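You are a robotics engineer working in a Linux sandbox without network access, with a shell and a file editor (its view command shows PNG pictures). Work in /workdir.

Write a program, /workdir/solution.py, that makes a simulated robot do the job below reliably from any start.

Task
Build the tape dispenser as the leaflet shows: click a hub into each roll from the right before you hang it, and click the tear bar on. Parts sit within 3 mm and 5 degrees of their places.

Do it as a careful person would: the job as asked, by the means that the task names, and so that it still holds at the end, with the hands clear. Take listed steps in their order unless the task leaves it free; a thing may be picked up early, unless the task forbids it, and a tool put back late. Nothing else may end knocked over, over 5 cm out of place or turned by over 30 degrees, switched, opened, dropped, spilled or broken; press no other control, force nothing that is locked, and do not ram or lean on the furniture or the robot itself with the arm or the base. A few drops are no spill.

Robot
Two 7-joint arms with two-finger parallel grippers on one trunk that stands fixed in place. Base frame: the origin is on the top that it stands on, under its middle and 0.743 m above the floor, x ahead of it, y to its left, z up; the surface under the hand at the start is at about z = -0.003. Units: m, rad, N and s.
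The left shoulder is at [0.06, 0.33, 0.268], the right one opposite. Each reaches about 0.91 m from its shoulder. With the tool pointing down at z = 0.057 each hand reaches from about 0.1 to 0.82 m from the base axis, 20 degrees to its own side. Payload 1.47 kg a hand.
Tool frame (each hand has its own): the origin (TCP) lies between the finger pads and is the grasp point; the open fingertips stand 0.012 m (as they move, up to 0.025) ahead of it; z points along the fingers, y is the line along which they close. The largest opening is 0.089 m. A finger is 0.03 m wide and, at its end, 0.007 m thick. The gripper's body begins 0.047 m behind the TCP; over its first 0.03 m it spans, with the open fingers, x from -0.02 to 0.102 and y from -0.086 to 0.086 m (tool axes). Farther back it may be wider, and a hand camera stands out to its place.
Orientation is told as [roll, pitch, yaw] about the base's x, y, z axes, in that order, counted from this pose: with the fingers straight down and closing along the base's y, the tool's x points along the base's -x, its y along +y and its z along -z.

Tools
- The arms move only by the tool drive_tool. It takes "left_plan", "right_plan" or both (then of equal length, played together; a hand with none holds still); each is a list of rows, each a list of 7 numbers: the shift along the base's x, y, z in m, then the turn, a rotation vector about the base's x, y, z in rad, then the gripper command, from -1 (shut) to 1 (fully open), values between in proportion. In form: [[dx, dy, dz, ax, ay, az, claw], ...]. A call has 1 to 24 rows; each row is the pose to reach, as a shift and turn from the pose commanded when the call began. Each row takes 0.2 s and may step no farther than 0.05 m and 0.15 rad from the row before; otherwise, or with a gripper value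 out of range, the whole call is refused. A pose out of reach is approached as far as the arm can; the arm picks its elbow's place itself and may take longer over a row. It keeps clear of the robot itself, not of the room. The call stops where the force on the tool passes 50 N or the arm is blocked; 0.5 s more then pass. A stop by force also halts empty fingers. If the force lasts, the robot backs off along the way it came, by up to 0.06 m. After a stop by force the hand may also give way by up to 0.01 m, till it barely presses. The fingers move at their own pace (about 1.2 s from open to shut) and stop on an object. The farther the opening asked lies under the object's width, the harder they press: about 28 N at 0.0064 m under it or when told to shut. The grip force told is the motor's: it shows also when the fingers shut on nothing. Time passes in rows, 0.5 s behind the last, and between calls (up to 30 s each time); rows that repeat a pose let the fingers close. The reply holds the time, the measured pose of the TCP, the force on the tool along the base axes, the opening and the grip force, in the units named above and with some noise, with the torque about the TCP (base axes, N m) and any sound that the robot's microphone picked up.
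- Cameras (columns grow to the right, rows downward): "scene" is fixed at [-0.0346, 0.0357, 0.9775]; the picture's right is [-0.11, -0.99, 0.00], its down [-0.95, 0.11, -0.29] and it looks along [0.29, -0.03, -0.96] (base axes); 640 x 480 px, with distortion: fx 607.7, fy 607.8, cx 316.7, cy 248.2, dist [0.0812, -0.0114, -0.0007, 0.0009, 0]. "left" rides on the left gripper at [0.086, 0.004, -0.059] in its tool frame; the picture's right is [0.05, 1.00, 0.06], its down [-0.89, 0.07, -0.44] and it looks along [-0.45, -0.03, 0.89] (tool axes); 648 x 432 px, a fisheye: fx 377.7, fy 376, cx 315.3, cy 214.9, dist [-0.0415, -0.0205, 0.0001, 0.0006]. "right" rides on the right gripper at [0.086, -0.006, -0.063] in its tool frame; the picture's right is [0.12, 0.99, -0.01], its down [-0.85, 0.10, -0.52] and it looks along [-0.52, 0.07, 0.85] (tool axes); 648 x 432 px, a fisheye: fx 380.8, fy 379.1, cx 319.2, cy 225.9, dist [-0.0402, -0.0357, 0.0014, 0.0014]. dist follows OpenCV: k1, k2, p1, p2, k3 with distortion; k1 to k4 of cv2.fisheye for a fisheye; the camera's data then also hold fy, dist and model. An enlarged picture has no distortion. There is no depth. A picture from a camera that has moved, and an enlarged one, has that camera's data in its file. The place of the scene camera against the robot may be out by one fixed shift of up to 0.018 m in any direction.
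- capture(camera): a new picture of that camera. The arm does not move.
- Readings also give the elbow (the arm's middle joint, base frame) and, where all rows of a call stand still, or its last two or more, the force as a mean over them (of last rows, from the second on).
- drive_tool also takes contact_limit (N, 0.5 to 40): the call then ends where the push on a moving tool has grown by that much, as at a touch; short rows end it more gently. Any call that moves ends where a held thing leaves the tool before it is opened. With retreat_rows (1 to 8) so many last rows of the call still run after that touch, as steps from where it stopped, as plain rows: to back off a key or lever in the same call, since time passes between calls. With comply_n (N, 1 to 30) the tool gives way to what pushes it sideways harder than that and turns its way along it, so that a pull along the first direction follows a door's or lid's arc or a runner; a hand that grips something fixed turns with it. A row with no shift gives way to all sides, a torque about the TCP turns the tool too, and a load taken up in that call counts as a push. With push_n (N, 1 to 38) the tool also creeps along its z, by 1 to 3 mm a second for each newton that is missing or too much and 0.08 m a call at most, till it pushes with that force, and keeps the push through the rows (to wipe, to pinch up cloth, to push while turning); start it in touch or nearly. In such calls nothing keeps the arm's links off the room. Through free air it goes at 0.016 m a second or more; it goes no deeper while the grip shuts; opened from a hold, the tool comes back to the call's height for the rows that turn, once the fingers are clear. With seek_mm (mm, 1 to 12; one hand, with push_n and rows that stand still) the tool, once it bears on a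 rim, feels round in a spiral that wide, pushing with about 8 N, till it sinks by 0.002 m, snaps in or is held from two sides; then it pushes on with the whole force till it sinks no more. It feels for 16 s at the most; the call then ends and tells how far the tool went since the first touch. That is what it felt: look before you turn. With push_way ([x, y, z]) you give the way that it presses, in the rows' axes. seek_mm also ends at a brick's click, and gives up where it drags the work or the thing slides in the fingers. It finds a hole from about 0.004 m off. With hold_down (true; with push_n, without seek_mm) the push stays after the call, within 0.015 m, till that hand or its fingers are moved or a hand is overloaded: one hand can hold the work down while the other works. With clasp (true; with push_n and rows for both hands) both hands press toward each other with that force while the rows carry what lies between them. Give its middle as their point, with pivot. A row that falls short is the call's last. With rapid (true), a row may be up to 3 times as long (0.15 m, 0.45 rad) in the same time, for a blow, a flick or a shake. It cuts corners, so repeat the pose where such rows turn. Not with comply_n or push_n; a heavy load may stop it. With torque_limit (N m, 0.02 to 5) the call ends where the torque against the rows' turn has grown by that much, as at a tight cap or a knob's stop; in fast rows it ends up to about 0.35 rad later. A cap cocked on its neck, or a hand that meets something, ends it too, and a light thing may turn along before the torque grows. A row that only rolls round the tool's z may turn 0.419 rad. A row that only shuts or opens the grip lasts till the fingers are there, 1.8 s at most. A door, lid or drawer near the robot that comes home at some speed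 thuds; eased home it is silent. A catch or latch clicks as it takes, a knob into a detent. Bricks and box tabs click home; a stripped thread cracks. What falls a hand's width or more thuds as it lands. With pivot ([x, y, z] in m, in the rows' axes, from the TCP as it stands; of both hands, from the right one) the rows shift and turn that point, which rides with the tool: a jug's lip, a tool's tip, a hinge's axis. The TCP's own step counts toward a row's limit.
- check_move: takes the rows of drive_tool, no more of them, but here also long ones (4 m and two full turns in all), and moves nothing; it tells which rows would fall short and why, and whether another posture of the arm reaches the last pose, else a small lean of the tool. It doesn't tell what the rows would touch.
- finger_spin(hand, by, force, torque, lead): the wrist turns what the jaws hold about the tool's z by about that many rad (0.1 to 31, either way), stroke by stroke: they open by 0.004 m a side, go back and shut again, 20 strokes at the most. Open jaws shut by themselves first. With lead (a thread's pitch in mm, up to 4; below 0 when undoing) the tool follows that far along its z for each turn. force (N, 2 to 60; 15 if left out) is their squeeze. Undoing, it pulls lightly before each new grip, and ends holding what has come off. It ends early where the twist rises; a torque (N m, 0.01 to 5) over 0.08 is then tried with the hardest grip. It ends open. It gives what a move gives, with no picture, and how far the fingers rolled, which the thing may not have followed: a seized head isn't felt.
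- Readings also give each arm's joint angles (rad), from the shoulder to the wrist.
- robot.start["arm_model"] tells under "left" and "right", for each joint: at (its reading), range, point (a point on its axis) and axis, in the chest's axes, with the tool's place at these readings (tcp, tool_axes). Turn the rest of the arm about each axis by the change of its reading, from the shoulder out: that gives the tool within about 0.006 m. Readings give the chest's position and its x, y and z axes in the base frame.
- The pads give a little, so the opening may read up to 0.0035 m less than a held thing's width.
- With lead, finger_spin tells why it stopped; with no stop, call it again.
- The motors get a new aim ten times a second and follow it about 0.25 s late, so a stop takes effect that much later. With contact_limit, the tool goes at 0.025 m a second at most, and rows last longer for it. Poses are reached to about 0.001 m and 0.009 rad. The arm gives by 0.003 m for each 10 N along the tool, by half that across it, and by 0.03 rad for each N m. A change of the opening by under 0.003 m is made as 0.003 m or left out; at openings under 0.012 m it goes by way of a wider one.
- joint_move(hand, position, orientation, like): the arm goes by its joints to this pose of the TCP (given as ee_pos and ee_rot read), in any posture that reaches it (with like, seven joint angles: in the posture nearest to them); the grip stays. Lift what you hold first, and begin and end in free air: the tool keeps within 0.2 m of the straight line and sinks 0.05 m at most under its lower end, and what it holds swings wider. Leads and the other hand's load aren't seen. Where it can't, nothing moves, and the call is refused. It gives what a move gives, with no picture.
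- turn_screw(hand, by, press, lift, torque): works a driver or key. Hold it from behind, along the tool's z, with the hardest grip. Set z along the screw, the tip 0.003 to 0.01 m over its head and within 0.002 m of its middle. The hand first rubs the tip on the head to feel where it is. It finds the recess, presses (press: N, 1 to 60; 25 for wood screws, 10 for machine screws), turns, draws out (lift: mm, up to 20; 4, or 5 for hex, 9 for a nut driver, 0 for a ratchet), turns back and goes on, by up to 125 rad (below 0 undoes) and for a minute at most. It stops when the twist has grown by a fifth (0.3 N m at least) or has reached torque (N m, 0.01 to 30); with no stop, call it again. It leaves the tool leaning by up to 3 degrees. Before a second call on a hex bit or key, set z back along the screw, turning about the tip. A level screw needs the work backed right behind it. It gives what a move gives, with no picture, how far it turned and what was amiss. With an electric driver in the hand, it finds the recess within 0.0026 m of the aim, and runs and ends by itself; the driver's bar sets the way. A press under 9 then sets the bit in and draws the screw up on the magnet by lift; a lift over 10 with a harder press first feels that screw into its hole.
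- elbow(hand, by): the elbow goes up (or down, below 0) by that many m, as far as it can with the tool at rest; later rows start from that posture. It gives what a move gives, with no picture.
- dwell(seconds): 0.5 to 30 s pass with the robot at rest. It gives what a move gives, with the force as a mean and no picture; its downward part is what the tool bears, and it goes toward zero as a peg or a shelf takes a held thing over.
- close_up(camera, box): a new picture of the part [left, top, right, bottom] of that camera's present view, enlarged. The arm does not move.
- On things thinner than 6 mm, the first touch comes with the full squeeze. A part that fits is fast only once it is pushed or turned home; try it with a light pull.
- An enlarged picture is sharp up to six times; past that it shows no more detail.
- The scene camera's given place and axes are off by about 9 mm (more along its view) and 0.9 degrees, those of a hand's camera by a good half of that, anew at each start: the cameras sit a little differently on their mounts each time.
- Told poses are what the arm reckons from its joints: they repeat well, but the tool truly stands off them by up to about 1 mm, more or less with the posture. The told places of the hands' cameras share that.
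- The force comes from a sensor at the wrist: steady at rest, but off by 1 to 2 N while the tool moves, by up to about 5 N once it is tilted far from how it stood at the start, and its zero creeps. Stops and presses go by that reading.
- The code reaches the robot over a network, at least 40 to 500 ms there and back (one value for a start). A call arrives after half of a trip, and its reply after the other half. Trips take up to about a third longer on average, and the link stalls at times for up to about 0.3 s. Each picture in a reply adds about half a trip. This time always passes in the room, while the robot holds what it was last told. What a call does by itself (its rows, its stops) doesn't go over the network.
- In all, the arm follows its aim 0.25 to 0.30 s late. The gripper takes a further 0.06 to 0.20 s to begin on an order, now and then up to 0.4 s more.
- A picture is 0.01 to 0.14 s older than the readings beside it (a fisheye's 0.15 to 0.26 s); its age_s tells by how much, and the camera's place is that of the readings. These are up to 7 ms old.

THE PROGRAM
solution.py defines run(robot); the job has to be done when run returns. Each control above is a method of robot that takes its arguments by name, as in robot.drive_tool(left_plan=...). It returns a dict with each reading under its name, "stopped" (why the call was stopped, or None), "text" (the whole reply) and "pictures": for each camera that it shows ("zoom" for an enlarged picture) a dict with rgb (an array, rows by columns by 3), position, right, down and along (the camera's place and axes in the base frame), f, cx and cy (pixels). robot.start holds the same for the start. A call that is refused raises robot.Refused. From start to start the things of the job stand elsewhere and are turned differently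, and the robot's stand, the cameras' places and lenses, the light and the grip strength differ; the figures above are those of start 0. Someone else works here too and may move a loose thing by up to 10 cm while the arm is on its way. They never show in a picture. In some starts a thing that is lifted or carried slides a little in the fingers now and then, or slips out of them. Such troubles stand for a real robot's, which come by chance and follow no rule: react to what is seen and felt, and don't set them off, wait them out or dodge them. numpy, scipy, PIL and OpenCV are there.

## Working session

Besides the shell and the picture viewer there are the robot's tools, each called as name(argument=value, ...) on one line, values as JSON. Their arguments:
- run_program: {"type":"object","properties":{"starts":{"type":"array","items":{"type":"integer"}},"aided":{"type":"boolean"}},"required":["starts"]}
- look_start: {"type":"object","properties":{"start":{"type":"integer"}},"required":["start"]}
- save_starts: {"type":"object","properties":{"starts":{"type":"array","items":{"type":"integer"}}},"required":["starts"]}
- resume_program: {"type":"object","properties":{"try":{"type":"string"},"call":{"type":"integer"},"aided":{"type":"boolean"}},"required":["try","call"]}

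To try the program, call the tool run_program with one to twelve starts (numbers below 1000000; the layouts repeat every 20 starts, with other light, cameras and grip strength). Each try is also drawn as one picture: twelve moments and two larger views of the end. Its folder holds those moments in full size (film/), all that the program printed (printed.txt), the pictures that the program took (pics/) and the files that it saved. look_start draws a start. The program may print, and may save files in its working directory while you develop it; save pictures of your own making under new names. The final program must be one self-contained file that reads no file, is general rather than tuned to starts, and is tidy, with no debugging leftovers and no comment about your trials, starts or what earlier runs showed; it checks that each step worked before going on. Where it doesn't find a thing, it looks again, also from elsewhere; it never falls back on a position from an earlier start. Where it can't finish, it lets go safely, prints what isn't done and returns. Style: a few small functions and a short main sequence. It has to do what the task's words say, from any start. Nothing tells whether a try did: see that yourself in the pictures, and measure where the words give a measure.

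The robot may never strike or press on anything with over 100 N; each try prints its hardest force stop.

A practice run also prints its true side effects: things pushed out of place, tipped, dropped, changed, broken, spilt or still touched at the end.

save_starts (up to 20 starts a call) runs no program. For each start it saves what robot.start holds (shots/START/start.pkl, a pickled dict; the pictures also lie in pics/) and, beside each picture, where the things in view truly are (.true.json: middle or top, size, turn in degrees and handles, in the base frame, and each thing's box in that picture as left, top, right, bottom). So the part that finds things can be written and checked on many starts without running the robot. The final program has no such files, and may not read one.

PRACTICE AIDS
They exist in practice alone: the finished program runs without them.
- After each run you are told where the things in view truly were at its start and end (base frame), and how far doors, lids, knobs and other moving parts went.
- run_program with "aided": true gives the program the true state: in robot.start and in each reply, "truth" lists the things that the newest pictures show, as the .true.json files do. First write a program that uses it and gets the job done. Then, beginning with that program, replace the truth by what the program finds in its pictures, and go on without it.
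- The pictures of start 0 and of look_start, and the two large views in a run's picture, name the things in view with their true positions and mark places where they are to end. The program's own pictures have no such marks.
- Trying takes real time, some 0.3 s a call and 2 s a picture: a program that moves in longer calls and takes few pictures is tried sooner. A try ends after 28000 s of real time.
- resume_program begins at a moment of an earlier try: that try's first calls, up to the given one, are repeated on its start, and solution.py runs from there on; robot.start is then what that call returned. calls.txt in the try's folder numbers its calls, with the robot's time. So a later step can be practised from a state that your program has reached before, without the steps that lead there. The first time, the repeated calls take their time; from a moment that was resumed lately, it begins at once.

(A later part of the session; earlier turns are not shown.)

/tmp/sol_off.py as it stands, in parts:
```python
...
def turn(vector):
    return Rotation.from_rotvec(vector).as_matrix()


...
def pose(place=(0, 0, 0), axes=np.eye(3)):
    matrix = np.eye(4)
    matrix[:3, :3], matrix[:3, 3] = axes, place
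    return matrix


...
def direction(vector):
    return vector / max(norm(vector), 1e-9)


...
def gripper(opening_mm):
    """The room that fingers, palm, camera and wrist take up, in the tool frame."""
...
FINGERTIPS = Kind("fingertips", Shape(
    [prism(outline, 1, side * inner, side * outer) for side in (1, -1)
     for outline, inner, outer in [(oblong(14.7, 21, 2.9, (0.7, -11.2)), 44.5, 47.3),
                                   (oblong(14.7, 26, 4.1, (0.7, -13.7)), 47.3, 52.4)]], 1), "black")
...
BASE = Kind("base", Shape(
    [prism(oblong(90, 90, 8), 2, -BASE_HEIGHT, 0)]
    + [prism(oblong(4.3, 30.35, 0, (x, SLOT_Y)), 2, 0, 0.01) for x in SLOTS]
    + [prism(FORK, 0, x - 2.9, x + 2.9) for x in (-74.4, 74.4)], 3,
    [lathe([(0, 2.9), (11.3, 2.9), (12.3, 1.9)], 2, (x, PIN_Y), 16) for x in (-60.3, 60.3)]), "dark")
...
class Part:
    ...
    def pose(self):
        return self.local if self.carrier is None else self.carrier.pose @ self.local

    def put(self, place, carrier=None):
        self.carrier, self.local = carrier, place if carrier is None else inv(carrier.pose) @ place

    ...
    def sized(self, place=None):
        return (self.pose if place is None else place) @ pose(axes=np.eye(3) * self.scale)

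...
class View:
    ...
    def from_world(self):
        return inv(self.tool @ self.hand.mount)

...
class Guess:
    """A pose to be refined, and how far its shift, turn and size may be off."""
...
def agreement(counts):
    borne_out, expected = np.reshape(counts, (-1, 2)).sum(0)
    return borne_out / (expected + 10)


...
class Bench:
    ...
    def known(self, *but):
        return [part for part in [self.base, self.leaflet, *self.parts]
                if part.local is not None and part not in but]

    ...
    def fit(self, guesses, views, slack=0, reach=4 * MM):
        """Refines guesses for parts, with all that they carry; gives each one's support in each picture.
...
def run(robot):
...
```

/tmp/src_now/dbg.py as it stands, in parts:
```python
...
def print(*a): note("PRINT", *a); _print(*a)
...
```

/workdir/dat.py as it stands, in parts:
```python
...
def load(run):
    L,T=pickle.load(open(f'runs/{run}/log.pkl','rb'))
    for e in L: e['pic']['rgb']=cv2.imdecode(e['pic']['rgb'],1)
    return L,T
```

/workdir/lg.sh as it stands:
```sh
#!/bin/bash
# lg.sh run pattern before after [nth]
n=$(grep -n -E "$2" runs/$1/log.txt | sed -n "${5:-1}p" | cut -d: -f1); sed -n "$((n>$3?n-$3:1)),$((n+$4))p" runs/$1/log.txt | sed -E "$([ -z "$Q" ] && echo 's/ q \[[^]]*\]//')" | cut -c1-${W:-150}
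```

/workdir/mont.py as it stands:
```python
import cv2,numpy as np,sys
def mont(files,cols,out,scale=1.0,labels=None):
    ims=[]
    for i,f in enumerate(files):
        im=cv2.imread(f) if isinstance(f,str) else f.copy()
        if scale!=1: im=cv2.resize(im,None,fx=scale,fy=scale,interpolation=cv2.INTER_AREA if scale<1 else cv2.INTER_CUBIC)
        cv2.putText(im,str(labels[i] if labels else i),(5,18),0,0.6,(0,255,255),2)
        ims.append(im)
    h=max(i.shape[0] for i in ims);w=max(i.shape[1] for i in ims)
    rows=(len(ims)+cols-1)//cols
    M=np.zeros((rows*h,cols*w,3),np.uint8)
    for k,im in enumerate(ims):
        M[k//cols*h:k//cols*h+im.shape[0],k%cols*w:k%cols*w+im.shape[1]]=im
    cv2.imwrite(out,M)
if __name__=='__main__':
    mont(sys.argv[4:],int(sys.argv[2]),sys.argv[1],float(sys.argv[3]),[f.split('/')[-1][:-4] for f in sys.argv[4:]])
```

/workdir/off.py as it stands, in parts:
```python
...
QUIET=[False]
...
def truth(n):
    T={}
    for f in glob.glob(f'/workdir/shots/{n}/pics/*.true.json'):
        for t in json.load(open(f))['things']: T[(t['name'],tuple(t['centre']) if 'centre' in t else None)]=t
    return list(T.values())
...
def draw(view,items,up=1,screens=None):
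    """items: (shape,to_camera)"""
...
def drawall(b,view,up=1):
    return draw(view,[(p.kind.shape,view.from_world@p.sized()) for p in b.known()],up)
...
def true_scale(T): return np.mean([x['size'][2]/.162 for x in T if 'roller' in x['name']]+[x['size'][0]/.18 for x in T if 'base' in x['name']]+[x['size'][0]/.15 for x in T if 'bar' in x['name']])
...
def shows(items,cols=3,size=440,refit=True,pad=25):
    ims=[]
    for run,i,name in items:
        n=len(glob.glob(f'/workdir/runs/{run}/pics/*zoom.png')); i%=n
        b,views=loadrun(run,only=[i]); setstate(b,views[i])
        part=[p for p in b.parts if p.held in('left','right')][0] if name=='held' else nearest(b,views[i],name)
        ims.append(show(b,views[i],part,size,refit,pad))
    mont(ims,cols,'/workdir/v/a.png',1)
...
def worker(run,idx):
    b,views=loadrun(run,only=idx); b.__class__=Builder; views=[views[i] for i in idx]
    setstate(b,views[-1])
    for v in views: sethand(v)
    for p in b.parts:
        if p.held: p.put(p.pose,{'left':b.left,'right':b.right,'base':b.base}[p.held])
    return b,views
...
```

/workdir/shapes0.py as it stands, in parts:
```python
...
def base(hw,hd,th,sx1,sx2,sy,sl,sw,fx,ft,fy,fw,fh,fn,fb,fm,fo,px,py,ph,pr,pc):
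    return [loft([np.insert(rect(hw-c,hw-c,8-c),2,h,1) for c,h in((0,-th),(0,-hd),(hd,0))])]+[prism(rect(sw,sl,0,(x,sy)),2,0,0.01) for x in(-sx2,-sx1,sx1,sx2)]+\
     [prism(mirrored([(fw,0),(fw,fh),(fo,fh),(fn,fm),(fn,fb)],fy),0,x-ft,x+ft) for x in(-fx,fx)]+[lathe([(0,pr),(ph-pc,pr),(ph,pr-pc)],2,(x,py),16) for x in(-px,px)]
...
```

run_program(starts=[44,28,31,33,36,39])

```text
start 44: the program ran to its end; ended at 919 s after 411 calls; force stops 0; side effects: none; picture: runs/032_start44/film.png
truly, at the start (base frame, m): tape dispenser base middle [0.346, 0.104, 0.017], turned 11.0 degrees; side plate middle [0.318, 0.439, 0.035], turned 99.0 degrees; side plate middle [0.348, 0.398, 0.035], turned 93.0 degrees; side plate middle [0.351, 0.335, 0.035], turned -83.0 degrees; side plate middle [0.358, 0.288, 0.035], turned 98.0 degrees; guide roller middle [0.263, 0.346, 0.015], turned 8.0 degrees; silver reflective tape roll middle [0.412, -0.084, 0.037], turned 10.0 degrees; yellow reflective tape roll middle [0.305, -0.103, 0.037], turned 10.0 degrees; tear bar middle [0.217, 0.347, 0.013], turned 105.0 degrees; tape hub middle [0.43, -0.182, 0.025], turned 10.0 degrees; tape hub middle [0.322, -0.2, 0.025], turned 10.0 degrees; tape dispenser leaflet middle [0.578, 0.122, 0.127], turned -80.0 degrees; dispenser parts tray middle [0.287, 0.35, 0.006], turned -82.0 degrees; small orange t-shirt middle [0.334, 0.682, 0.029], its own corners (two of the hem, then the upper outer ends) [[0.307, 0.667, -0.001], [0.335, 0.664, -0.001], [0.415, 0.613, -0.001], [0.299, 0.776, -0.001]], the middle of its top edge [0.37, 0.719, 0.0], 20% lying open; ironing tub middle [0.247, 0.664, 0.031], turned -78.0 degrees; reflective tape tray middle [0.368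, -0.145, 0.011], turned -80.0 degrees
truly, at the end (base frame, m): tape dispenser base middle [0.346, 0.104, 0.017], turned 11.0 degrees; side plate middle [0.359, 0.144, 0.036], turned -169.0 degrees; side plate middle [0.319, 0.136, 0.036], turned 11.0 degrees; side plate middle [0.28, 0.128, 0.036], turned -169.0 degrees; side plate middle [0.398, 0.151, 0.036], turned 11.0 degrees; guide roller middle [0.353, 0.075, 0.032], turned -79.0 degrees; silver reflective tape roll middle [0.298, 0.132, 0.058], turned -79.0 degrees; yellow reflective tape roll middle [0.378, 0.147, 0.058], turned -78.0 degrees; tear bar middle [0.359, 0.037, 0.025], turned 11.0 degrees; tape hub middle [0.38, 0.147, 0.058], turned 101.0 degrees; tape hub middle [0.3, 0.132, 0.058], turned -79.0 degrees; dispenser parts tray middle [0.287, 0.35, 0.006], turned -82.0 degrees; reflective tape tray middle [0.368, -0.145, 0.011], turned -80.0 degrees; tape dispenser leaflet middle [0.578, 0.122, 0.127], turned -80.0 degrees; small orange t-shirt middle [0.334, 0.682, 0.029], its own corners (two of the hem, then the upper outer ends) [[0.307, 0.667, -0.001], [0.335, 0.664, -0.001], [0.415, 0.613, -0.001], [0.299, 0.776, -0.001]], the middle of its top edge [0.37, 0.719, 0.0], 20% lying open; ironing tub middle [0.247, 0.664, 0.031], turned -78.0 degrees
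The tape dispenser is built.
real 1181 cpu 150

start 28: the program ran to its end; ended at 699 s after 391 calls; force stops 0; side effects: none; picture: runs/032_start28/film.png
truly, at the start (base frame, m): tape dispenser base middle [0.337, -0.045, 0.024], turned 114.0 degrees; side plate middle [0.446, 0.288, 0.046], turned 81.0 degrees; side plate middle [0.417, 0.215, 0.046], turned 91.0 degrees; side plate middle [0.43, 0.181, 0.046], turned 82.0 degrees; side plate middle [0.422, 0.128, 0.046], turned 81.0 degrees; guide roller middle [0.337, 0.223, 0.022], turned -9.0 degrees; silver reflective tape roll middle [0.371, -0.254, 0.048], turned 171.0 degrees; yellow reflective tape roll middle [0.247, -0.234, 0.048], turned 171.0 degrees; tear bar middle [0.282, 0.238, 0.021], turned -90.0 degrees; tape hub middle [0.352, -0.366, 0.034], turned 171.0 degrees; tape hub middle [0.228, -0.346, 0.034], turned 171.0 degrees; dispenser parts tray middle [0.365, 0.218, 0.013], turned -99.0 degrees; tape dispenser leaflet middle [0.58, -0.157, 0.131], turned -96.0 degrees; reflective tape tray middle [0.299, -0.303, 0.018], turned -99.0 degrees
truly, at the end (base frame, m): tape dispenser base middle [0.337, -0.045, 0.024], turned 114.0 degrees; side plate middle [0.271, 0.001, 0.047], turned 114.0 degrees; side plate middle [0.309, -0.084, 0.047], turned 114.0 degrees; side plate middle [0.29, -0.041, 0.047], turned -66.0 degrees; side plate middle [0.327, -0.126, 0.047], turned 113.0 degrees; guide roller middle [0.369, -0.032, 0.042], turned -156.0 degrees; silver reflective tape roll middle [0.32, -0.109, 0.072], turned -156.0 degrees; yellow reflective tape roll middle [0.282, -0.022, 0.072], turned 24.0 degrees; tear bar middle [0.409, -0.013, 0.034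], turned -66.0 degrees; tape hub middle [0.319, -0.106, 0.072], turned 24.0 degrees; tape hub middle [0.281, -0.02, 0.072], turned -156.0 degrees; reflective tape tray middle [0.299, -0.303, 0.018], turned -99.0 degrees; dispenser parts tray middle [0.364, 0.218, 0.013], turned -99.0 degrees; tape dispenser leaflet middle [0.58, -0.157, 0.131], turned -96.0 degrees; small orange t-shirt middle [0.379, 0.548, 0.034], its own corners (two of the hem, then the upper outer ends) [[0.295, 0.544, 0.005], [0.365, 0.553, 0.004], [0.41, 0.439, 0.004], [0.332, 0.629, 0.004]], the middle of its top edge [0.452, 0.511, 0.008], 20% lying open; ironing tub middle [0.461, 0.525, 0.04], turned -98.0 degrees
The tape dispenser is built.
real 1037 cpu 153

start 31: the program ran to its end; ended at 892 s after 400 calls; force stops 0; side effects: none; picture: runs/032_start31/film.png
truly, at the start (base frame, m): tape dispenser base middle [0.266, -0.099, 0.022], turned 10.0 degrees; side plate middle [0.371, 0.226, 0.042], turned 93.0 degrees; side plate middle [0.376, 0.199, 0.042], turned 91.0 degrees; side plate middle [0.367, 0.128, 0.042], turned 102.0 degrees; side plate middle [0.377, 0.097, 0.042], turned 91.0 degrees; guide roller middle [0.284, 0.172, 0.02], turned -179.0 degrees; silver reflective tape roll middle [0.431, -0.243, 0.044], turned -170.0 degrees; yellow reflective tape roll middle [0.313, -0.263, 0.044], turned 10.0 degrees; tear bar middle [0.234, 0.175, 0.018], turned 85.0 degrees; tape hub middle [0.449, -0.349, 0.031], turned -170.0 degrees; tape hub middle [0.333, -0.368, 0.031], turned -170.0 degrees; reflective tape tray middle [0.382, -0.308, 0.016], turned -80.0 degrees; dispenser parts tray middle [0.31, 0.172, 0.011], turned -89.0 degrees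; tape dispenser leaflet middle [0.612, -0.011, 0.13], turned -83.0 degrees
truly, at the end (base frame, m): tape dispenser base middle [0.266, -0.099, 0.022], turned 10.0 degrees; side plate middle [0.238, -0.065, 0.043], turned -171.0 degrees; side plate middle [0.195, -0.072, 0.043], turned -171.0 degrees; side plate middle [0.282, -0.057, 0.043], turned -170.0 degrees; side plate middle [0.324, -0.05, 0.043], turned 10.0 degrees; guide roller middle [0.272, -0.132, 0.038], turned 100.0 degrees; silver reflective tape roll middle [0.214, -0.068, 0.067], turned -80.0 degrees; yellow reflective tape roll middle [0.301, -0.054, 0.067], turned -80.0 degrees; tear bar middle [0.278, -0.172, 0.031], turned 10.0 degrees; tape hub middle [0.304, -0.053, 0.067], turned 100.0 degrees; tape hub middle [0.217, -0.068, 0.067], turned -81.0 degrees; reflective tape tray middle [0.382, -0.308, 0.016], turned -80.0 degrees; dispenser parts tray middle [0.31, 0.172, 0.011], turned -89.0 degrees; tape dispenser leaflet middle [0.612, -0.011, 0.13], turned -83.0 degrees
The tape dispenser is built.
real 1222 cpu 147

start 33: the program ran to its end; ended at 1006 s after 498 calls; force stops 0; side effects: none; picture: runs/032_start33/film.png
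truly, at the start (base frame, m): tape dispenser base middle [0.335, -0.002, 0.023], turned -95.0 degrees; side plate middle [0.485, 0.307, 0.043], turned 69.0 degrees; side plate middle [0.47, 0.239, 0.043], turned 85.0 degrees; side plate middle [0.45, 0.214, 0.043], turned 69.0 degrees; side plate middle [0.432, 0.167, 0.043], turned 69.0 degrees; guide roller middle [0.374, 0.269, 0.021], turned 159.0 degrees; silver reflective tape roll middle [0.389, -0.207, 0.045], turned 168.0 degrees; yellow reflective tape roll middle [0.275, -0.183, 0.045], turned 168.0 degrees; tear bar middle [0.324, 0.293, 0.02], turned -104.0 degrees; tape hub middle [0.367, -0.31, 0.032], turned -12.0 degrees; tape hub middle [0.253, -0.286, 0.032], turned -12.0 degrees; dispenser parts tray middle [0.398, 0.26, 0.012], turned -111.0 degrees; tape dispenser leaflet middle [0.605, -0.067, 0.132], turned -102.0 degrees; reflective tape tray middle [0.32, -0.249, 0.017], turned -102.0 degrees; small orange t-shirt middle [0.585, 0.544, 0.034], its own corners (two of the hem, then the upper outer ends) [[0.555, 0.539, 0.005], [0.58, 0.527, 0.004], [0.637, 0.45, 0.004], [0.588, 0.645, 0.005]], the middle of its top edge [0.632, 0.566, 0.005], 20% lying open; ironing tub middle [0.499, 0.559, 0.038], turned -99.0 degrees
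truly, at the end (base frame, m): tape dispenser base middle [0.335, -0.002, 0.023], turned -95.0 degrees; side plate middle [0.372, -0.027, 0.044], turned 85.0 degrees; side plate middle [0.368, -0.069, 0.044], turned 86.0 degrees; side plate middle [0.378, 0.059, 0.044], turned -95.0 degrees; side plate middle [0.375, 0.017, 0.044], turned -95.0 degrees; guide roller middle [0.303, -0.001, 0.039], turned -5.0 degrees; silver reflective tape roll middle [0.376, 0.041, 0.067], turned -5.0 degrees; yellow reflective tape roll middle [0.37, -0.046, 0.067], turned -6.0 degrees; tear bar middle [0.263, 0.005, 0.032], turned 85.0 degrees; tape hub middle [0.376, 0.039, 0.067], turned 175.0 degrees; tape hub middle [0.37, -0.048, 0.067], turned 175.0 degrees; reflective tape tray middle [0.32, -0.249, 0.017], turned -102.0 degrees; dispenser parts tray middle [0.398, 0.26, 0.012], turned -111.0 degrees; tape dispenser leaflet middle [0.605, -0.067, 0.132], turned -102.0 degrees
Setback: the left hand did not arrive: stopped in row 3 (left hand): the held thing left the tool; the commanded pose is now the measured one.
Setback: the silver roll has slid in the fingers.
The tape dispenser is built.
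real 1373 cpu 165

start 36: the program ran to its end; ended at 514 s after 265 calls; force stops 0; side effects: none; picture: runs/032_start36/film.png
truly, at the start (base frame, m): tape dispenser base middle [0.266, 0.018, 0.019], turned -97.0 degrees; side plate middle [0.453, 0.35, 0.038], turned 74.0 degrees; side plate middle [0.44, 0.319, 0.038], turned -106.0 degrees; side plate middle [0.425, 0.258, 0.038], turned 74.0 degrees; side plate middle [0.424, 0.189, 0.038], turned 70.0 degrees; guide roller middle [0.349, 0.305, 0.017], turned 164.0 degrees; silver reflective tape roll middle [0.36, -0.177, 0.04], turned 171.0 degrees; yellow reflective tape roll middle [0.25, -0.16, 0.04], turned 171.0 degrees; tear bar middle [0.303, 0.316, 0.016], turned -91.0 degrees; tape hub middle [0.344, -0.277, 0.028], turned -9.0 degrees; tape hub middle [0.233, -0.26, 0.028], turned -9.0 degrees; tape dispenser leaflet middle [0.587, -0.117, 0.129], turned -97.0 degrees; dispenser parts tray middle [0.372, 0.298, 0.008], turned -106.0 degrees; reflective tape tray middle [0.296, -0.221, 0.013], turned -99.0 degrees
truly, at the end (base frame, m): tape dispenser base middle [0.266, 0.018, 0.019], turned -97.0 degrees; side plate middle [0.309, 0.075, 0.039], turned 84.0 degrees; side plate middle [0.301, -0.005, 0.017], turned -97.0 degrees; side plate middle [0.308, 0.044, 0.046], turned 82.0 degrees; side plate middle [0.424, 0.189, 0.038], turned 70.0 degrees; guide roller middle [0.349, 0.305, 0.017], turned 164.0 degrees; silver reflective tape roll middle [0.36, -0.177, 0.04], turned 171.0 degrees; yellow reflective tape roll middle [0.25, -0.16, 0.04], turned 171.0 degrees; tear bar middle [0.303, 0.316, 0.016], turned -91.0 degrees; tape hub middle [0.344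, -0.277, 0.028], turned -9.0 degrees; tape hub middle [0.233, -0.26, 0.028], turned -9.0 degrees; dispenser parts tray middle [0.372, 0.298, 0.008], turned -106.0 degrees; reflective tape tray middle [0.296, -0.221, 0.013], turned -99.0 degrees; tape dispenser leaflet middle [0.587, -0.117, 0.129], turned -97.0 degrees; small orange t-shirt middle [0.4, 0.618, 0.031], its own corners (two of the hem, then the upper outer ends) [[0.316, 0.616, 0.003], [0.386, 0.624, 0.002], [0.429, 0.508, 0.001], [0.355, 0.7, 0.001]], the middle of its top edge [0.472, 0.58, 0.005], 20% lying open; ironing tub middle [0.482, 0.594, 0.038], turned -99.0 degrees
Setback: the side plate does not sit in its place.
Setback: the side plate is not where it was.
Setback: the side plate does not go into its place.
Setback: the base is not to be seen.
Setback: the side plate does not sit in its place.
Setback: the side plate is not where it was.
Setback: the side plate is not where it was.
Setback: the side plate is not where it was.
Not done: side plate 2, side plate 3, side plate 4, guide roller, tear bar, hub of the silver roll, silver roll, hub of the yellow roll, yellow roll
real 795 cpu 187

start 39: the program ran to its end; ended at 781 s after 411 calls; force stops 0; side effects: none; picture: runs/032_start39/film.png
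truly, at the start (base frame, m): tape dispenser base middle [0.304, -0.016, 0.018], turned -115.0 degrees; side plate middle [0.5, 0.31, 0.039], turned 77.0 degrees; side plate middle [0.488, 0.274, 0.039], turned 79.0 degrees; side plate middle [0.478, 0.223, 0.039], turned 79.0 degrees; side plate middle [0.468, 0.172, 0.039], turned 79.0 degrees; guide roller middle [0.391, 0.267, 0.016], turned 169.0 degrees; silver reflective tape roll middle [0.372, -0.23, 0.041], turned -3.0 degrees; yellow reflective tape roll middle [0.252, -0.223, 0.041], turned -3.0 degrees; tear bar middle [0.34, 0.245, 0.009], turned -92.0 degrees; tape hub middle [0.367, -0.339, 0.028], turned 177.0 degrees; tape hub middle [0.247, -0.332, 0.028], turned 177.0 degrees; tape dispenser leaflet middle [0.604, -0.079, 0.126], turned -103.0 degrees; reflective tape tray middle [0.31, -0.284, 0.012], turned -93.0 degrees; dispenser parts tray middle [0.417, 0.262, 0.007], turned -101.0 degrees
truly, at the end (base frame, m): tape dispenser base middle [0.304, -0.016, 0.018], turned -115.0 degrees; side plate middle [0.312, -0.093, 0.04], turned 65.0 degrees; side plate middle [0.35, -0.012, 0.04], turned 65.0 degrees; side plate middle [0.331, -0.054, 0.04], turned -115.0 degrees; side plate middle [0.369, 0.027, 0.04], turned 65.0 degrees; guide roller middle [0.274, -0.002, 0.035], turned -25.0 degrees; silver reflective tape roll middle [0.36, 0.01, 0.064], turned -26.0 degrees; yellow reflective tape roll middle [0.323, -0.071, 0.064], turned 156.0 degrees; tear bar middle [0.236, 0.016, 0.027], turned 65.0 degrees; tape hub middle [0.359, 0.007, 0.064], turned 155.0 degrees; tape hub middle [0.322, -0.074, 0.064], turned 155.0 degrees; reflective tape tray middle [0.31, -0.284, 0.012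], turned -93.0 degrees; dispenser parts tray middle [0.417, 0.262, 0.007], turned -101.0 degrees; tape dispenser leaflet middle [0.604, -0.079, 0.126], turned -103.0 degrees; small orange t-shirt middle [0.449, 0.555, 0.029], its own corners (two of the hem, then the upper outer ends) [[0.365, 0.557, 0.0], [0.435, 0.561, -0.001], [0.472, 0.444, -0.002], [0.408, 0.639, -0.002]], the middle of its top edge [0.518, 0.513, 0.002], 20% lying open; ironing tub middle [0.529, 0.526, 0.032], turned -102.0 degrees
The tape dispenser is built.
real 1127 cpu 167
```

```bash
cd /workdir && f=runs/032_start36/log.txt; grep -n -E "^STEP|PRINT|^found|SHORT|SOUGHT|INSPECT|^hold|^off" $f | cut -c1-150; W=140 ./lg.sh 032_start36 "PRINT Setback" 28 0 1 | grep -v "^confirm base\|^fits\|^KEYS"
```

```text
36:found side plate [0.423 0.189 0.039] [-0.002 -0.002 1]
44:found side plate [0.439 0.318 0.039] [0.004 -0.002 1]
52:found side plate [0.453 0.35 0.038] [0.004 -0.001 1]
60:found side plate [0.425 0.257 0.038] [0.002 -0.002 1]
68:found tear bar [0.303 0.316 0.015] [-0.002 -0.055 0.998]
76:found guide roller [0.349 0.305 0.015] [0.007 -0.022 1]
83:found yellow roll [0.248 -0.162 0.041] [0.008 0.03 1]
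89:found silver roll [0.358 -0.18 0.04] [0.008 0.048 0.999]
97:found hub [0.231 -0.262 0.028] [0.011 -0.029 1]
105:found hub [0.341 -0.279 0.028] [0.012 0.011 1]
107:STEP side plate 1
139:hold side plate 0.484 0.486 [-0.323 -0.057 0.437] [-0.001 0.029 0.001] [-0.983 -0.057 5.38]
142:off [1.28 0.226 99.4] [-0 -0.038 0.001]
149:hold side plate 0.62 0.577 [-2.14 1.12 0.853] [0.009 0.058 0.024] [-4.17 0.578 7.45]
152:off [0.607 -0.798 0.152] [-0.006 -0.015 -0.021]
158:SHORT side plate [0.263 0.238 -1.01]
167:INSPECT side plate 0.517 0.527 [0.567 0.086 -2.32] 0.952
168:STEP side plate 2
193:hold side plate 0.394 0.699 [-0.065 0.192 0.433] [0.002 0.004 -0.003] [-0.068 0.192 5.57]
196:off [0.536 0.269 101.5] [-0.007 -0.009 -0.002]
203:hold side plate 0.48 0.661 [-1.17 -0.44 3.73] [0.004 -0.063 -0.024] [-1.31 -0.123 9.36]
206:off [1.51 -0.004 -5.39] [-0.008 0.063 0.022]
213:hold side plate 0.6 0.669 [0.455 -0.131 -1.52] [-0.004 0.007 0.01] [-1.66 0.008 9.38]
216:off [1.31 0.01 0.212] [-0.002 -0.021 -0.003]
222:SHORT side plate [0.035 0.424 4.92]
235:INSPECT side plate 0.146 0.125 [0.165 0.6 0.883] 1.9
236:PRINT Setback: the side plate does not sit in its place.
247:PRINT Setback: the side plate is not where it was.
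284:found side plate [0.421 0.192 0.056] [0.06 -0.206 0.977]
305:hold side plate 0.404 0.757 [-1.04 0.487 1.68] [0.001 0.05 -0.004] [-1.6 0.487 7.98]
312:off [1.84 0.264 101.3] [0.006 -0.044 -0.002]
319:hold side plate 0.509 0.59 [1.71 0.078 -1.4] [0.005 -0.015 -0.003] [0.148 0.449 6.5]
326:off [-0.706 -0.637 1.57] [-0.004 0.013 0.011]
333:SHORT side plate [2.63 0.615 16.7]
335:SOUGHT side plate [3.78 2.16 16.2] {}
338:SOUGHT side plate [1.59 0.692 15.7] {'seek_mm': 3.5}
340:PRINT Setback: the side plate does not go into its place.
349:hold side plate 0.556 0.547 [-2.04 -0.497 1.46] [-0.006 0.035 0.004] [-2.01 -0.144 8.07]
356:off [8.03 -0.884 96.1] [0.004 -0.036 -0.008]
363:hold side plate 0.579 0.546 [0.393 1.04 -0.543] [-0.012 0.042 -0.005] [-1.96 0.43 8]
370:off [0.418 -1.53 0.17] [0.01 -0.066 -0.049]
377:hold side plate 0.5 0.503 [2.04 -0.29 -1.87] [0.023 0.039 0.016] [-0.253 0.228 6.14]
384:off [-1.71 0.245 2.17] [-0.027 -0.052 -0.048]
391:hold side plate 0.422 0.533 [8.22 0.249 -2.87] [0 -0.119 -0.021] [7.43 0.658 3.61]
410:PRINT Setback: the base is not to be seen.
425:found side plate [0.425 0.186 0.036] [-0.027 -0.012 1]
448:found tear bar [0.305 0.317 0.012] [-0.002 0.001 1]
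456:found guide roller [0.351 0.305 0.013] [-0.007 0.002 1]
466:found silver roll [0.478 0.245 0.041] [0.171 -0.001 0.985]
494:found side plate [0.301 0 0.018] [1 -0.009 -0.009]
548:hold side plate 0.326 0.796 [-8.61 -0.452 1.76] [-0.019 0.036 -0.09] [-1.18 0.207 5.37]
551:off [17.7 -0.519 99.7] [0.021 -0.036 0.082]
558:hold side plate 0.499 0.636 [-0.911 -0.16 -0.802] [0.006 -0.013 0.012] [-1.53 0.145 4.82]
561:off [-0.011 0.048 0.319] [-0.005 0.023 -0.011]
568:SHORT side plate [-1.88 1.6 7.7]
570:SOUGHT side plate [-2.02 1.89 7.41] {}
572:SOUGHT side plate [-2.66 4.24 -0.861] {'seek_mm': 3.5}
585:INSPECT side plate 0.146 0.153 [-1.03 0.774 2.48] 5.84
586:PRINT Setback: the side plate does not sit in its place.
597:PRINT Setback: the side plate is not where it was.
634:found yellow roll [0.251 -0.159 0.043] [-0.004 -0.029 1]
694:found side plate [0.311 0.059 0.04] [-0.195 0.202 0.96]
752:PRINT Setback: the side plate is not where it was.
795:found side plate [0.441 0.186 0.048] [0.093 -0.084 0.992]
803:found silver roll [0.361 -0.175 0.043] [-0.011 0.006 1]
823:PRINT Setback: the side plate is not where it was.
824:PRINT Not done: side plate 2, side plate 3, side plate 4, guide roller, tear bar, hub of the silver roll, silver roll, hub of the yellow roll, yel
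  #93 l 196.4 [304.8 36.8 76] [0.015 0.066 -1.7] F [-0.1, 0.0, -0.5] w 77.1 {'contact_limit': 8}
  view 32 right
  view 33 left
hold side plate 0.6 0.669 [0.455 -0.131 -1.52] [-0.004 0.007 0.01] [-1.66 0.008 9.38]
compare [[0.514 0.787] [466 263] [0.1 -0 0.1 -0.3 -0.2 -0.6]] [[0.723 0.386] [191 211] [-0.3 -1.6 -1.2 9.4 3.9 2.7]]
off [1.31 0.01 0.212] [-0.002 -0.021 -0.003]
  #96 l 199.3 [305.4 37.6 65.6] [0.016 0.049 -1.7] F [-0.1, 0.2, -0.2] w 77.1 
  #97 l 200.6 [304.4 37.8 66.4] [0.021 0.047 -1.7] F [-0.2, 0.1, -0.4] w 77.1 
  #98 l 201.9 [305 38.4 65.5] [0.017 0.042 -1.7] F [-0.1, 0.2, -0.4] w 77.1 
  #99 l 204.2 [305.5 37.9 56.2] [0.01 0.045 -1.7] F [-0.2, 0.1, 0.5] w 77.1 {'contact_limit': 8} stopped in row 8 (left hand): the force on 
SHORT side plate [0.035 0.424 4.92]
  #100 l 205.8 [305.5 38 56.2] [0.01 0.045 -1.7] F [-0.1, 0.0, 0.0] w 87.2 
  #101 l 207.5 [303.3 35.5 126.7] [0.014 0.043 -1.7] F [-0.3, 0.1, -0.1] w 87.2 
  #102 l 208.7 [303.4 35.5 126.5] [0.014 0.043 -1.7] F [-0.2, 0.2, -0.1] w 87.2 
  view 34 right
  view 35 left
compare [[0.397 0.843] [428 421] [0 -0.4 0.1 0.6 0.1 -0.9]]
compare [[0.393 0.848] [426 419] [-0 0.1 -0 0.5 0.2 0.1]] [[0.202 0.039] [179 174] [0.6 -0.1 0.9 30.6 10.6 -8.7]]
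INSPECT side plate 0.146 0.125 [0.165 0.6 0.883] 1.9
PRINT Setback: the side plate does not sit in its place.
```

```bash
cd /workdir && grep -h "^calibrate" runs/032*/log.txt | cut -c10-120; grep -E "^fits base|^END base" runs/032_start36/log.txt | cut -c1-150; rm -f v/a.png; python3 -c "
from off import *
print(true_scale(truth(16)))
b,views=worker('032_start36',[32,33])
A=[drawall(b,views[0]),draw(views[1],[(p.kind.shape,views[1].from_world@p.sized()) for p in b.known()]+[(gripper(77),views[1].from_world@views[1].tool)][:0])]
b,views=worker('032_start36',[35]); v=views[0]
A.append(draw(v,[(p.kind.shape,v.from_world@p.sized()) for p in b.known()]+[(FINGERTIPS.shape,v.from_world@v.tool)]))
mont(A,3,'v/a.png',1)"
```

```text
 left [0.896 0.58 0.439 0.614] [8.2 -2.4 -2.58] [-12.7 -2.96 -5.44] [0.92 1.03 1.06]
 right [0.884 0.944 0.598 0.519] [-5.09 2.16 7.88] [14.5 -6.91 -3.97] [0.916 1.03 1.07]
 left [0.951 0.624 0.458 0.372] [5.65 3.13 -10.5] [-0.391 -2.8 1] [0.95 0.993 1.06]
 right [0.932 0.927 0.616 0.569] [-3.02 2.68 6.8] [-7.3 -4.17 -1.46] [0.974 0.982 1.05]
 right [0.924 0.921 0.554 0.616] [-1.07 -0.175 -3.42] [-5.04 -7.64 -5.88] [0.941 1.02 1.04]
 left [0.867 0.568 0.898 0.616] [0.1 1.59 3.42] [7.44 -0.433 -3.27] [0.928 1.01 1.07]
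 right [0.8 0.856 0.419 0.457] [-2.66 -2.95 5.28] [-12.5 0.351 -4.89] [1 0.997 1]
 left [0.902 0.518 0.273 0.48] [-6.47 1.54 17.1] [-3.03 -9.62 -0.809] [0.997 0.99 1.01]
 right [0.924 0.867 0.586 0.464] [-6.22 -2.36 4.14] [4.61 -2.92 7.03] [0.864 1.01 1.17]
 left [0.798 0.91 0.86 0.509] [-0.523 2.72 4.15] [4.49 -9.94 5.97] [0.874 1.01 1.15]
 right [0.947 0.631 0.525 0.576] [-5.67 2.8 7.21] [-3.65 -3.75 3.16] [0.988 0.965 1.05]
 left [0.913 0.657 0.904 0.562] [-2.76 3.09 -1.71] [11.7 -1.99 8.28] [0.971 0.957 1.08]
fits base [0.871 0.485 0.446 0.464 0.434 0.403 0.738 0.818 0.784 0.871 0.808 0.87 0.808 0.871 0.443 0.46 0.434 0.419 0.482 0.451 0.417 0.469]
fits base [0.871]
fits base [0.549 0.373 0.292 0.195 0.298 0.256 0.536 0.339 0.55 0.554 0.392 0.394 0.554 0.555 0.246 0.249 0.271 0.274 0.311 0.302 0.302 0.371]
END base [265.9 18.3 13.9] [-0.112 -0.994 0.001] 0.959
0.9654320987654321
```

View /workdir/v/a.png

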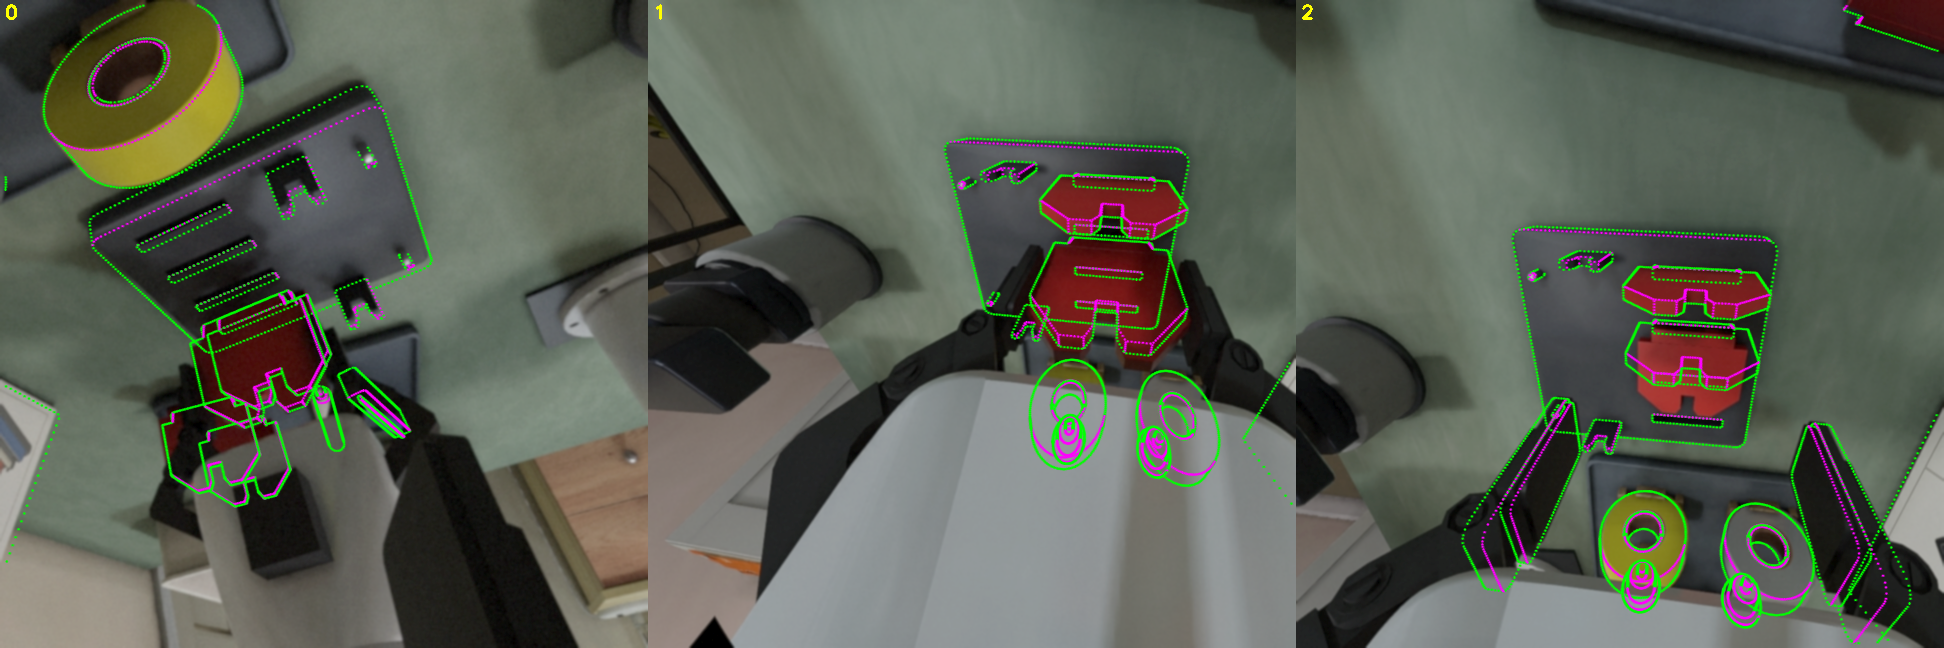

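```bash
cd /workdir && cat > t11.py <<'E'
from off import *
from multiprocessing import Pool
QUIET[0]=True
def truebase(n):
    T=truth(n); ba=[t for t in T if 'base' in t['name']][0]; sc=true_scale(T)
    return pose((*ba['centre'][:2],ba['foot_top_z'][0]+.018*sc),turn(Z*np.radians(ba['yaw']))),sc
def one(run):
    V=pickle.load(open(f'runs/{run}/views.pkl','rb')); n=int(run.split('start')[1])%20
    B,sc=truebase(n); out=f"{run[4:]} sc {V[-1]['state'][0][2]/sc:.3f}"
    # base pose by single views, near ones only
    for hand in ('left','right'):
        E=[]
        for i,v in enumerate(V[:70]):
            if v['hand']!=hand or v['room'] is None: continue
            d=B[:3,3]-v['pic']['position']
            if direction(d)@v['pic']['along']<0.9 or len(E)>9: continue
            b,views=worker(run,[i]); g=Guess(b.base.sized(),0.004,(0.001,0.001,0.1)); c=b.fit({b.base:g},views)[b.base]
            if agreement(c)>0.7: E.append(np.r_[(g.pose()-B)[:3,3]*1000,norm(d)*1000])
        if E: out+=f"  {hand[0]} n{len(E)} mean {np.mean(E,0).round(1)} sd {np.std(E,0)[:3].round(1)}"
    return out
if __name__=='__main__':
  with Pool(2) as p:
    for r in p.imap(one,sorted(x[5:] for x in glob.glob('runs/03[12]*'))): print(r)
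E
python3 t11.py; python3 -c "
from off import *
print([t for t in truth(16) if 'base' in t['name']][0])
shows([('032_start36',i,'held') for i in (23,31,33)]+[('032_start36',i,'plate') for i in (26,27)]+[('032_start36',32,'held')],3,460)"; sed -n '172,196p' runs/032_start36/log.txt | sed -E 's/ q \[[^]]*\]//' | cut -c1-130 | grep -v "confirm base"
```

```text
start32 sc 0.999  l n9 mean [  0.5   0.2  -0.6 219.1] sd [0.3 0.4 0.4]  r n10 mean [  0.4   1.5  -2.4 483.3] sd [0.1 0.1 0.4]
start34 sc 0.999  l n10 mean [ -0.5  -0.   -1.1 181.9] sd [0.4 0.2 0.5]  r n2 mean [ -0.2   1.6  -3.4 560. ] sd [2.4 0.4 0.6]
start35 sc 0.990  l n8 mean [ -0.    0.5   1.1 189.4] sd [0.8 0.5 0.4]  r n7 mean [  0.4  -0.8   2.4 510.3] sd [0.1 0.3 0.5]
start38 sc 0.993  l n10 mean [  0.1  -0.8   1.5 253.1] sd [0.3 0.9 1. ]  r n10 mean [ -0.4   0.2   1.2 396.3] sd [0.6 1.  2. ]
start41 sc 0.994  l n5 mean [  1.1  -0.3   0.6 200.6] sd [0.4 0.6 0.2]  r n10 mean [ -0.2  -0.2   0.7 551.9] sd [0.1 0.4 0.4]
start69 sc 0.987  l n6 mean [ -1.1   0.4   0.3 143.7] sd [0.1 0.2 0.1]  r n10 mean [  1.5  -1.4   1.1 413. ] sd [0.3 0.4 0.3]
start28 sc 0.997  l n5 mean [  0.1   0.1   1.1 236.7] sd [0.  0.3 0.2]  r n10 mean [ -0.2  -0.1  -0.6 484.7] sd [0.3 0.5 0.4]
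start31 sc 0.997  l n9 mean [ -0.4  -0.2  -0.5 182.2] sd [0.2 0.4 0.2]  r n8 mean [ -0.2   0.1  -0.6 410.5] sd [0.2 0.3 0.3]
start33 sc 0.997  l n10 mean [ -1.1   1.1  -0.6 227. ] sd [0.4 0.2 0.2]  r n10 mean [  0.9   1.1  -1.6 390. ] sd [0.3 0.5 0.6]
start36 sc 0.994  l n10 mean [ -0.3   0.    0.8 230.9] sd [0.3 0.4 0.5]
start39 sc 0.996  l n9 mean [  0.1  -0.4   0.8 214.3] sd [0.4 0.5 0.4]  r n10 mean [ -0.4  -1.6   0.3 425.6] sd [0.1 0.8 0.4]
start44 sc 0.999  l n10 mean [  0.3   0.4  -0.2 203.4] sd [1.  0.7 0.4]  r n10 mean [ -1.4   2.   -0.5 431. ] sd [0.1 1.  0.4]
{'name': 'tape dispenser base', 'centre': [0.266, 0.018, 0.019], 'size': [0.174, 0.174, 0.046], 'yaw': -97.0, 'tilt': 0, 'foot_top_z': [-0.004, 0.042], 'box': [-51, -93, 136, 134]}
  #72 l 166.3 [381.5 334.7 143.7] [0.002 -0.005 -1.85] F [-0.3, -0.1, -0.1] w 87.2 
  #73 l 167.2 [381.4 334.6 143.8] [0.002 -0.003 -1.85] F [-0.4, 0.0, -0.1] w 87.2 
  view 26 left
confirm side plate [0.872] [222] [0.72 1.44 0.693 19.8 7.2 -8.54]
  #75 l 169.1 [440.7 318.1 99.7] [-0.011 0.014 -1.85] F [-0.1, 0.1, 0.0] w 87.2 
  view 27 left
confirm side plate [0.876 0.823] [222 223] [0.304 0.045 0.05 -0.747 -4.03 0.535]
  #77 l 170.6 [440.6 319.4 92] [-0.011 0.014 -1.85] F [-0.3, 0.0, 0.0] w 87.2 
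  #78 l 171.9 [440.3 317.6 92.3] [-0.002 0.025 -1.85] F [-0.2, 0.1, 0.1] w 87.2 
  #79 l 173.2 [440.5 319.2 92.3] [-0.009 0.017 -1.85] F [-0.3, 0.0, -0.1] w 87.2 
  #80 l 176.4 [440.1 319.8 44.2] [0 0.025 -1.85] F [-0.1, 0.3, 0.0] w 87.2 {'contact_limit': 6}
  #81 l 178.1 [440.1 319.8 44.5] [0 0.025 -1.85] F [-0.3, 0.4, 0.6] w 77.1 
  #82 l 179.5 [440 319.7 69.4] [0 0.025 -1.85] F [0.0, 0.1, -0.6] w 77.1 
chose 0 left [0.304 0.035 0.045] [-0.001 0 0] -1.69
  #83 l 183 [304.3 34.3 172.4] [0 0.002 -1.69] F [-0.2, 0.2, -0.5] w 77.1 
  #84 elbow left [0.003 0.295 0.558]
  #85 l 185 [304.1 34.9 172.3] [0 0.002 -1.69] F [0.1, 0.0, -0.4] w 77.1 
  view 28 right
  view 29 left
fits side plate [0.394]
fits side plate [0.699 0.671 0.378 0.516]
hold side plate 0.394 0.699 [-0.065 0.192 0.433] [0.002 0.004 -0.003] [-0.068 0.192 5.57]
compare [[0.466 0.832] [495 439] [0.1 -0 0.1 -0.1 -0.2 -0.7]] [[0.072 0.693] [178 215] [0.1 -0.1 -0.1 2.7 3.9 -6.6]]
off [0.536 0.269 101.5] [-0.007 -0.009 -0.002]
```

View /workdir/v/a.png

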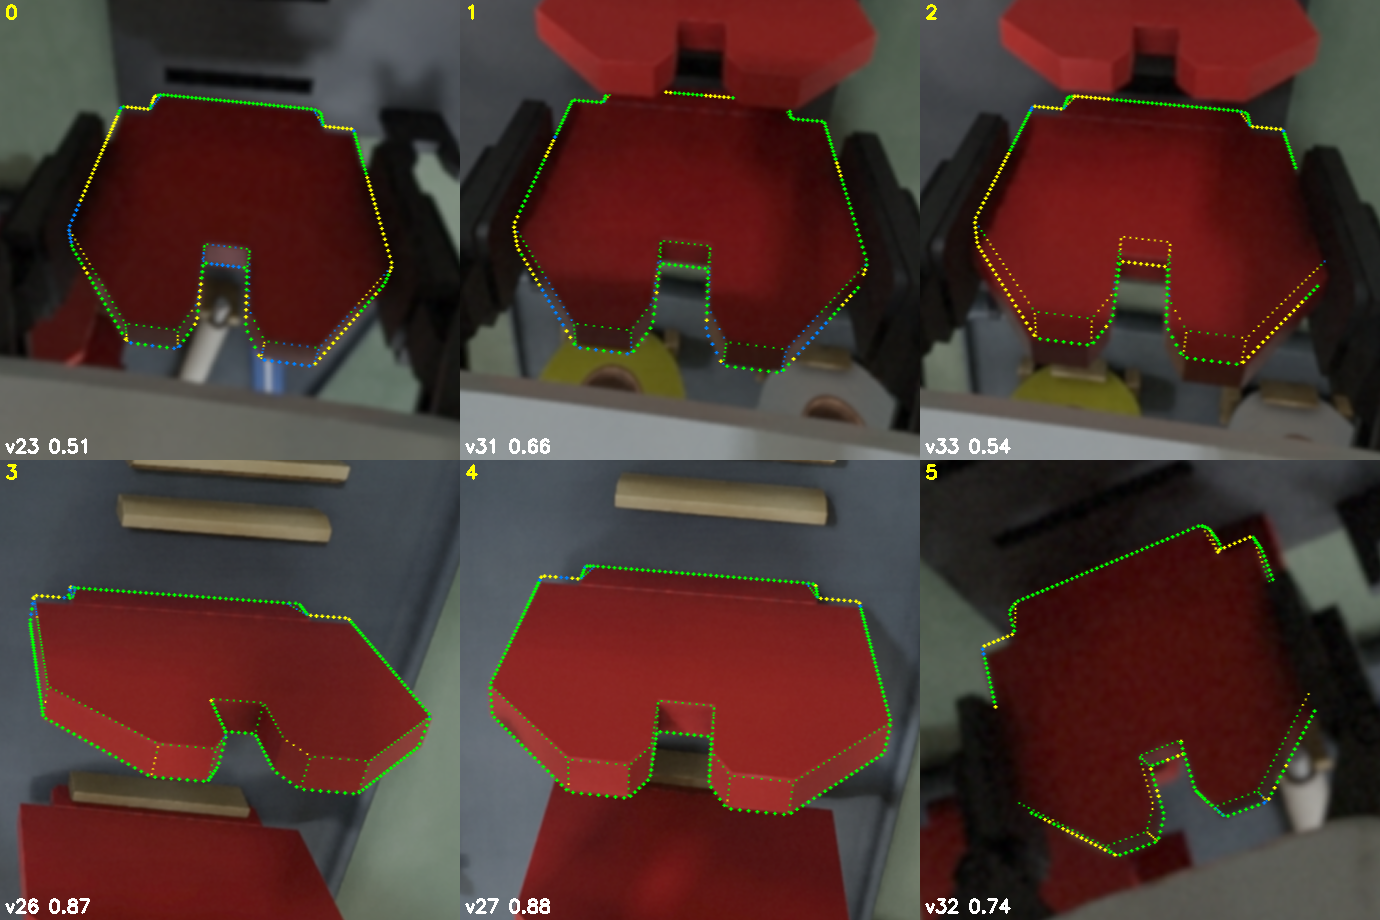

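```bash
cd /workdir && cat > t12.py <<'E'
from off import *
from t11 import truebase
from scipy.optimize import least_squares
def mountfit(run,hand,idx=None):
    V=pickle.load(open(f'runs/{run}/views.pkl','rb')); n=int(run.split('start')[1])%20
    k=[i for i,v in enumerate(V) if v['room'] is not None][0]
    idx=[i for i in range(k-6,min(len(V),k+30)) if V[i]['hand']==hand]
    b,views=worker(run,idx+[k+13]); views=views[:-1]; h=views[0].hand; h.mount=V[idx[-1]]['mount']
    B,sc=truebase(n); b.base.put(pose(B[:3,3],V[-1]['state'][0][3][:3,:3])); b.base.scale=sc
    return b,views
if __name__=='__main__':
    b,views=mountfit('032_start36','right')
    ims=[]
    for v in views[:3]+views[-1:]:
        im=draw(v,[(FINGERTIPS.shape,v.from_world@v.tool),(BASE.shape,v.from_world@b.base.sized())],up=1.5); ims.append(im[100:900])
    mont([ims[1],ims[3]],2,'v/a.png',1)
E
rm v/a.png; python3 t12.py
```

```text
(no output)
```

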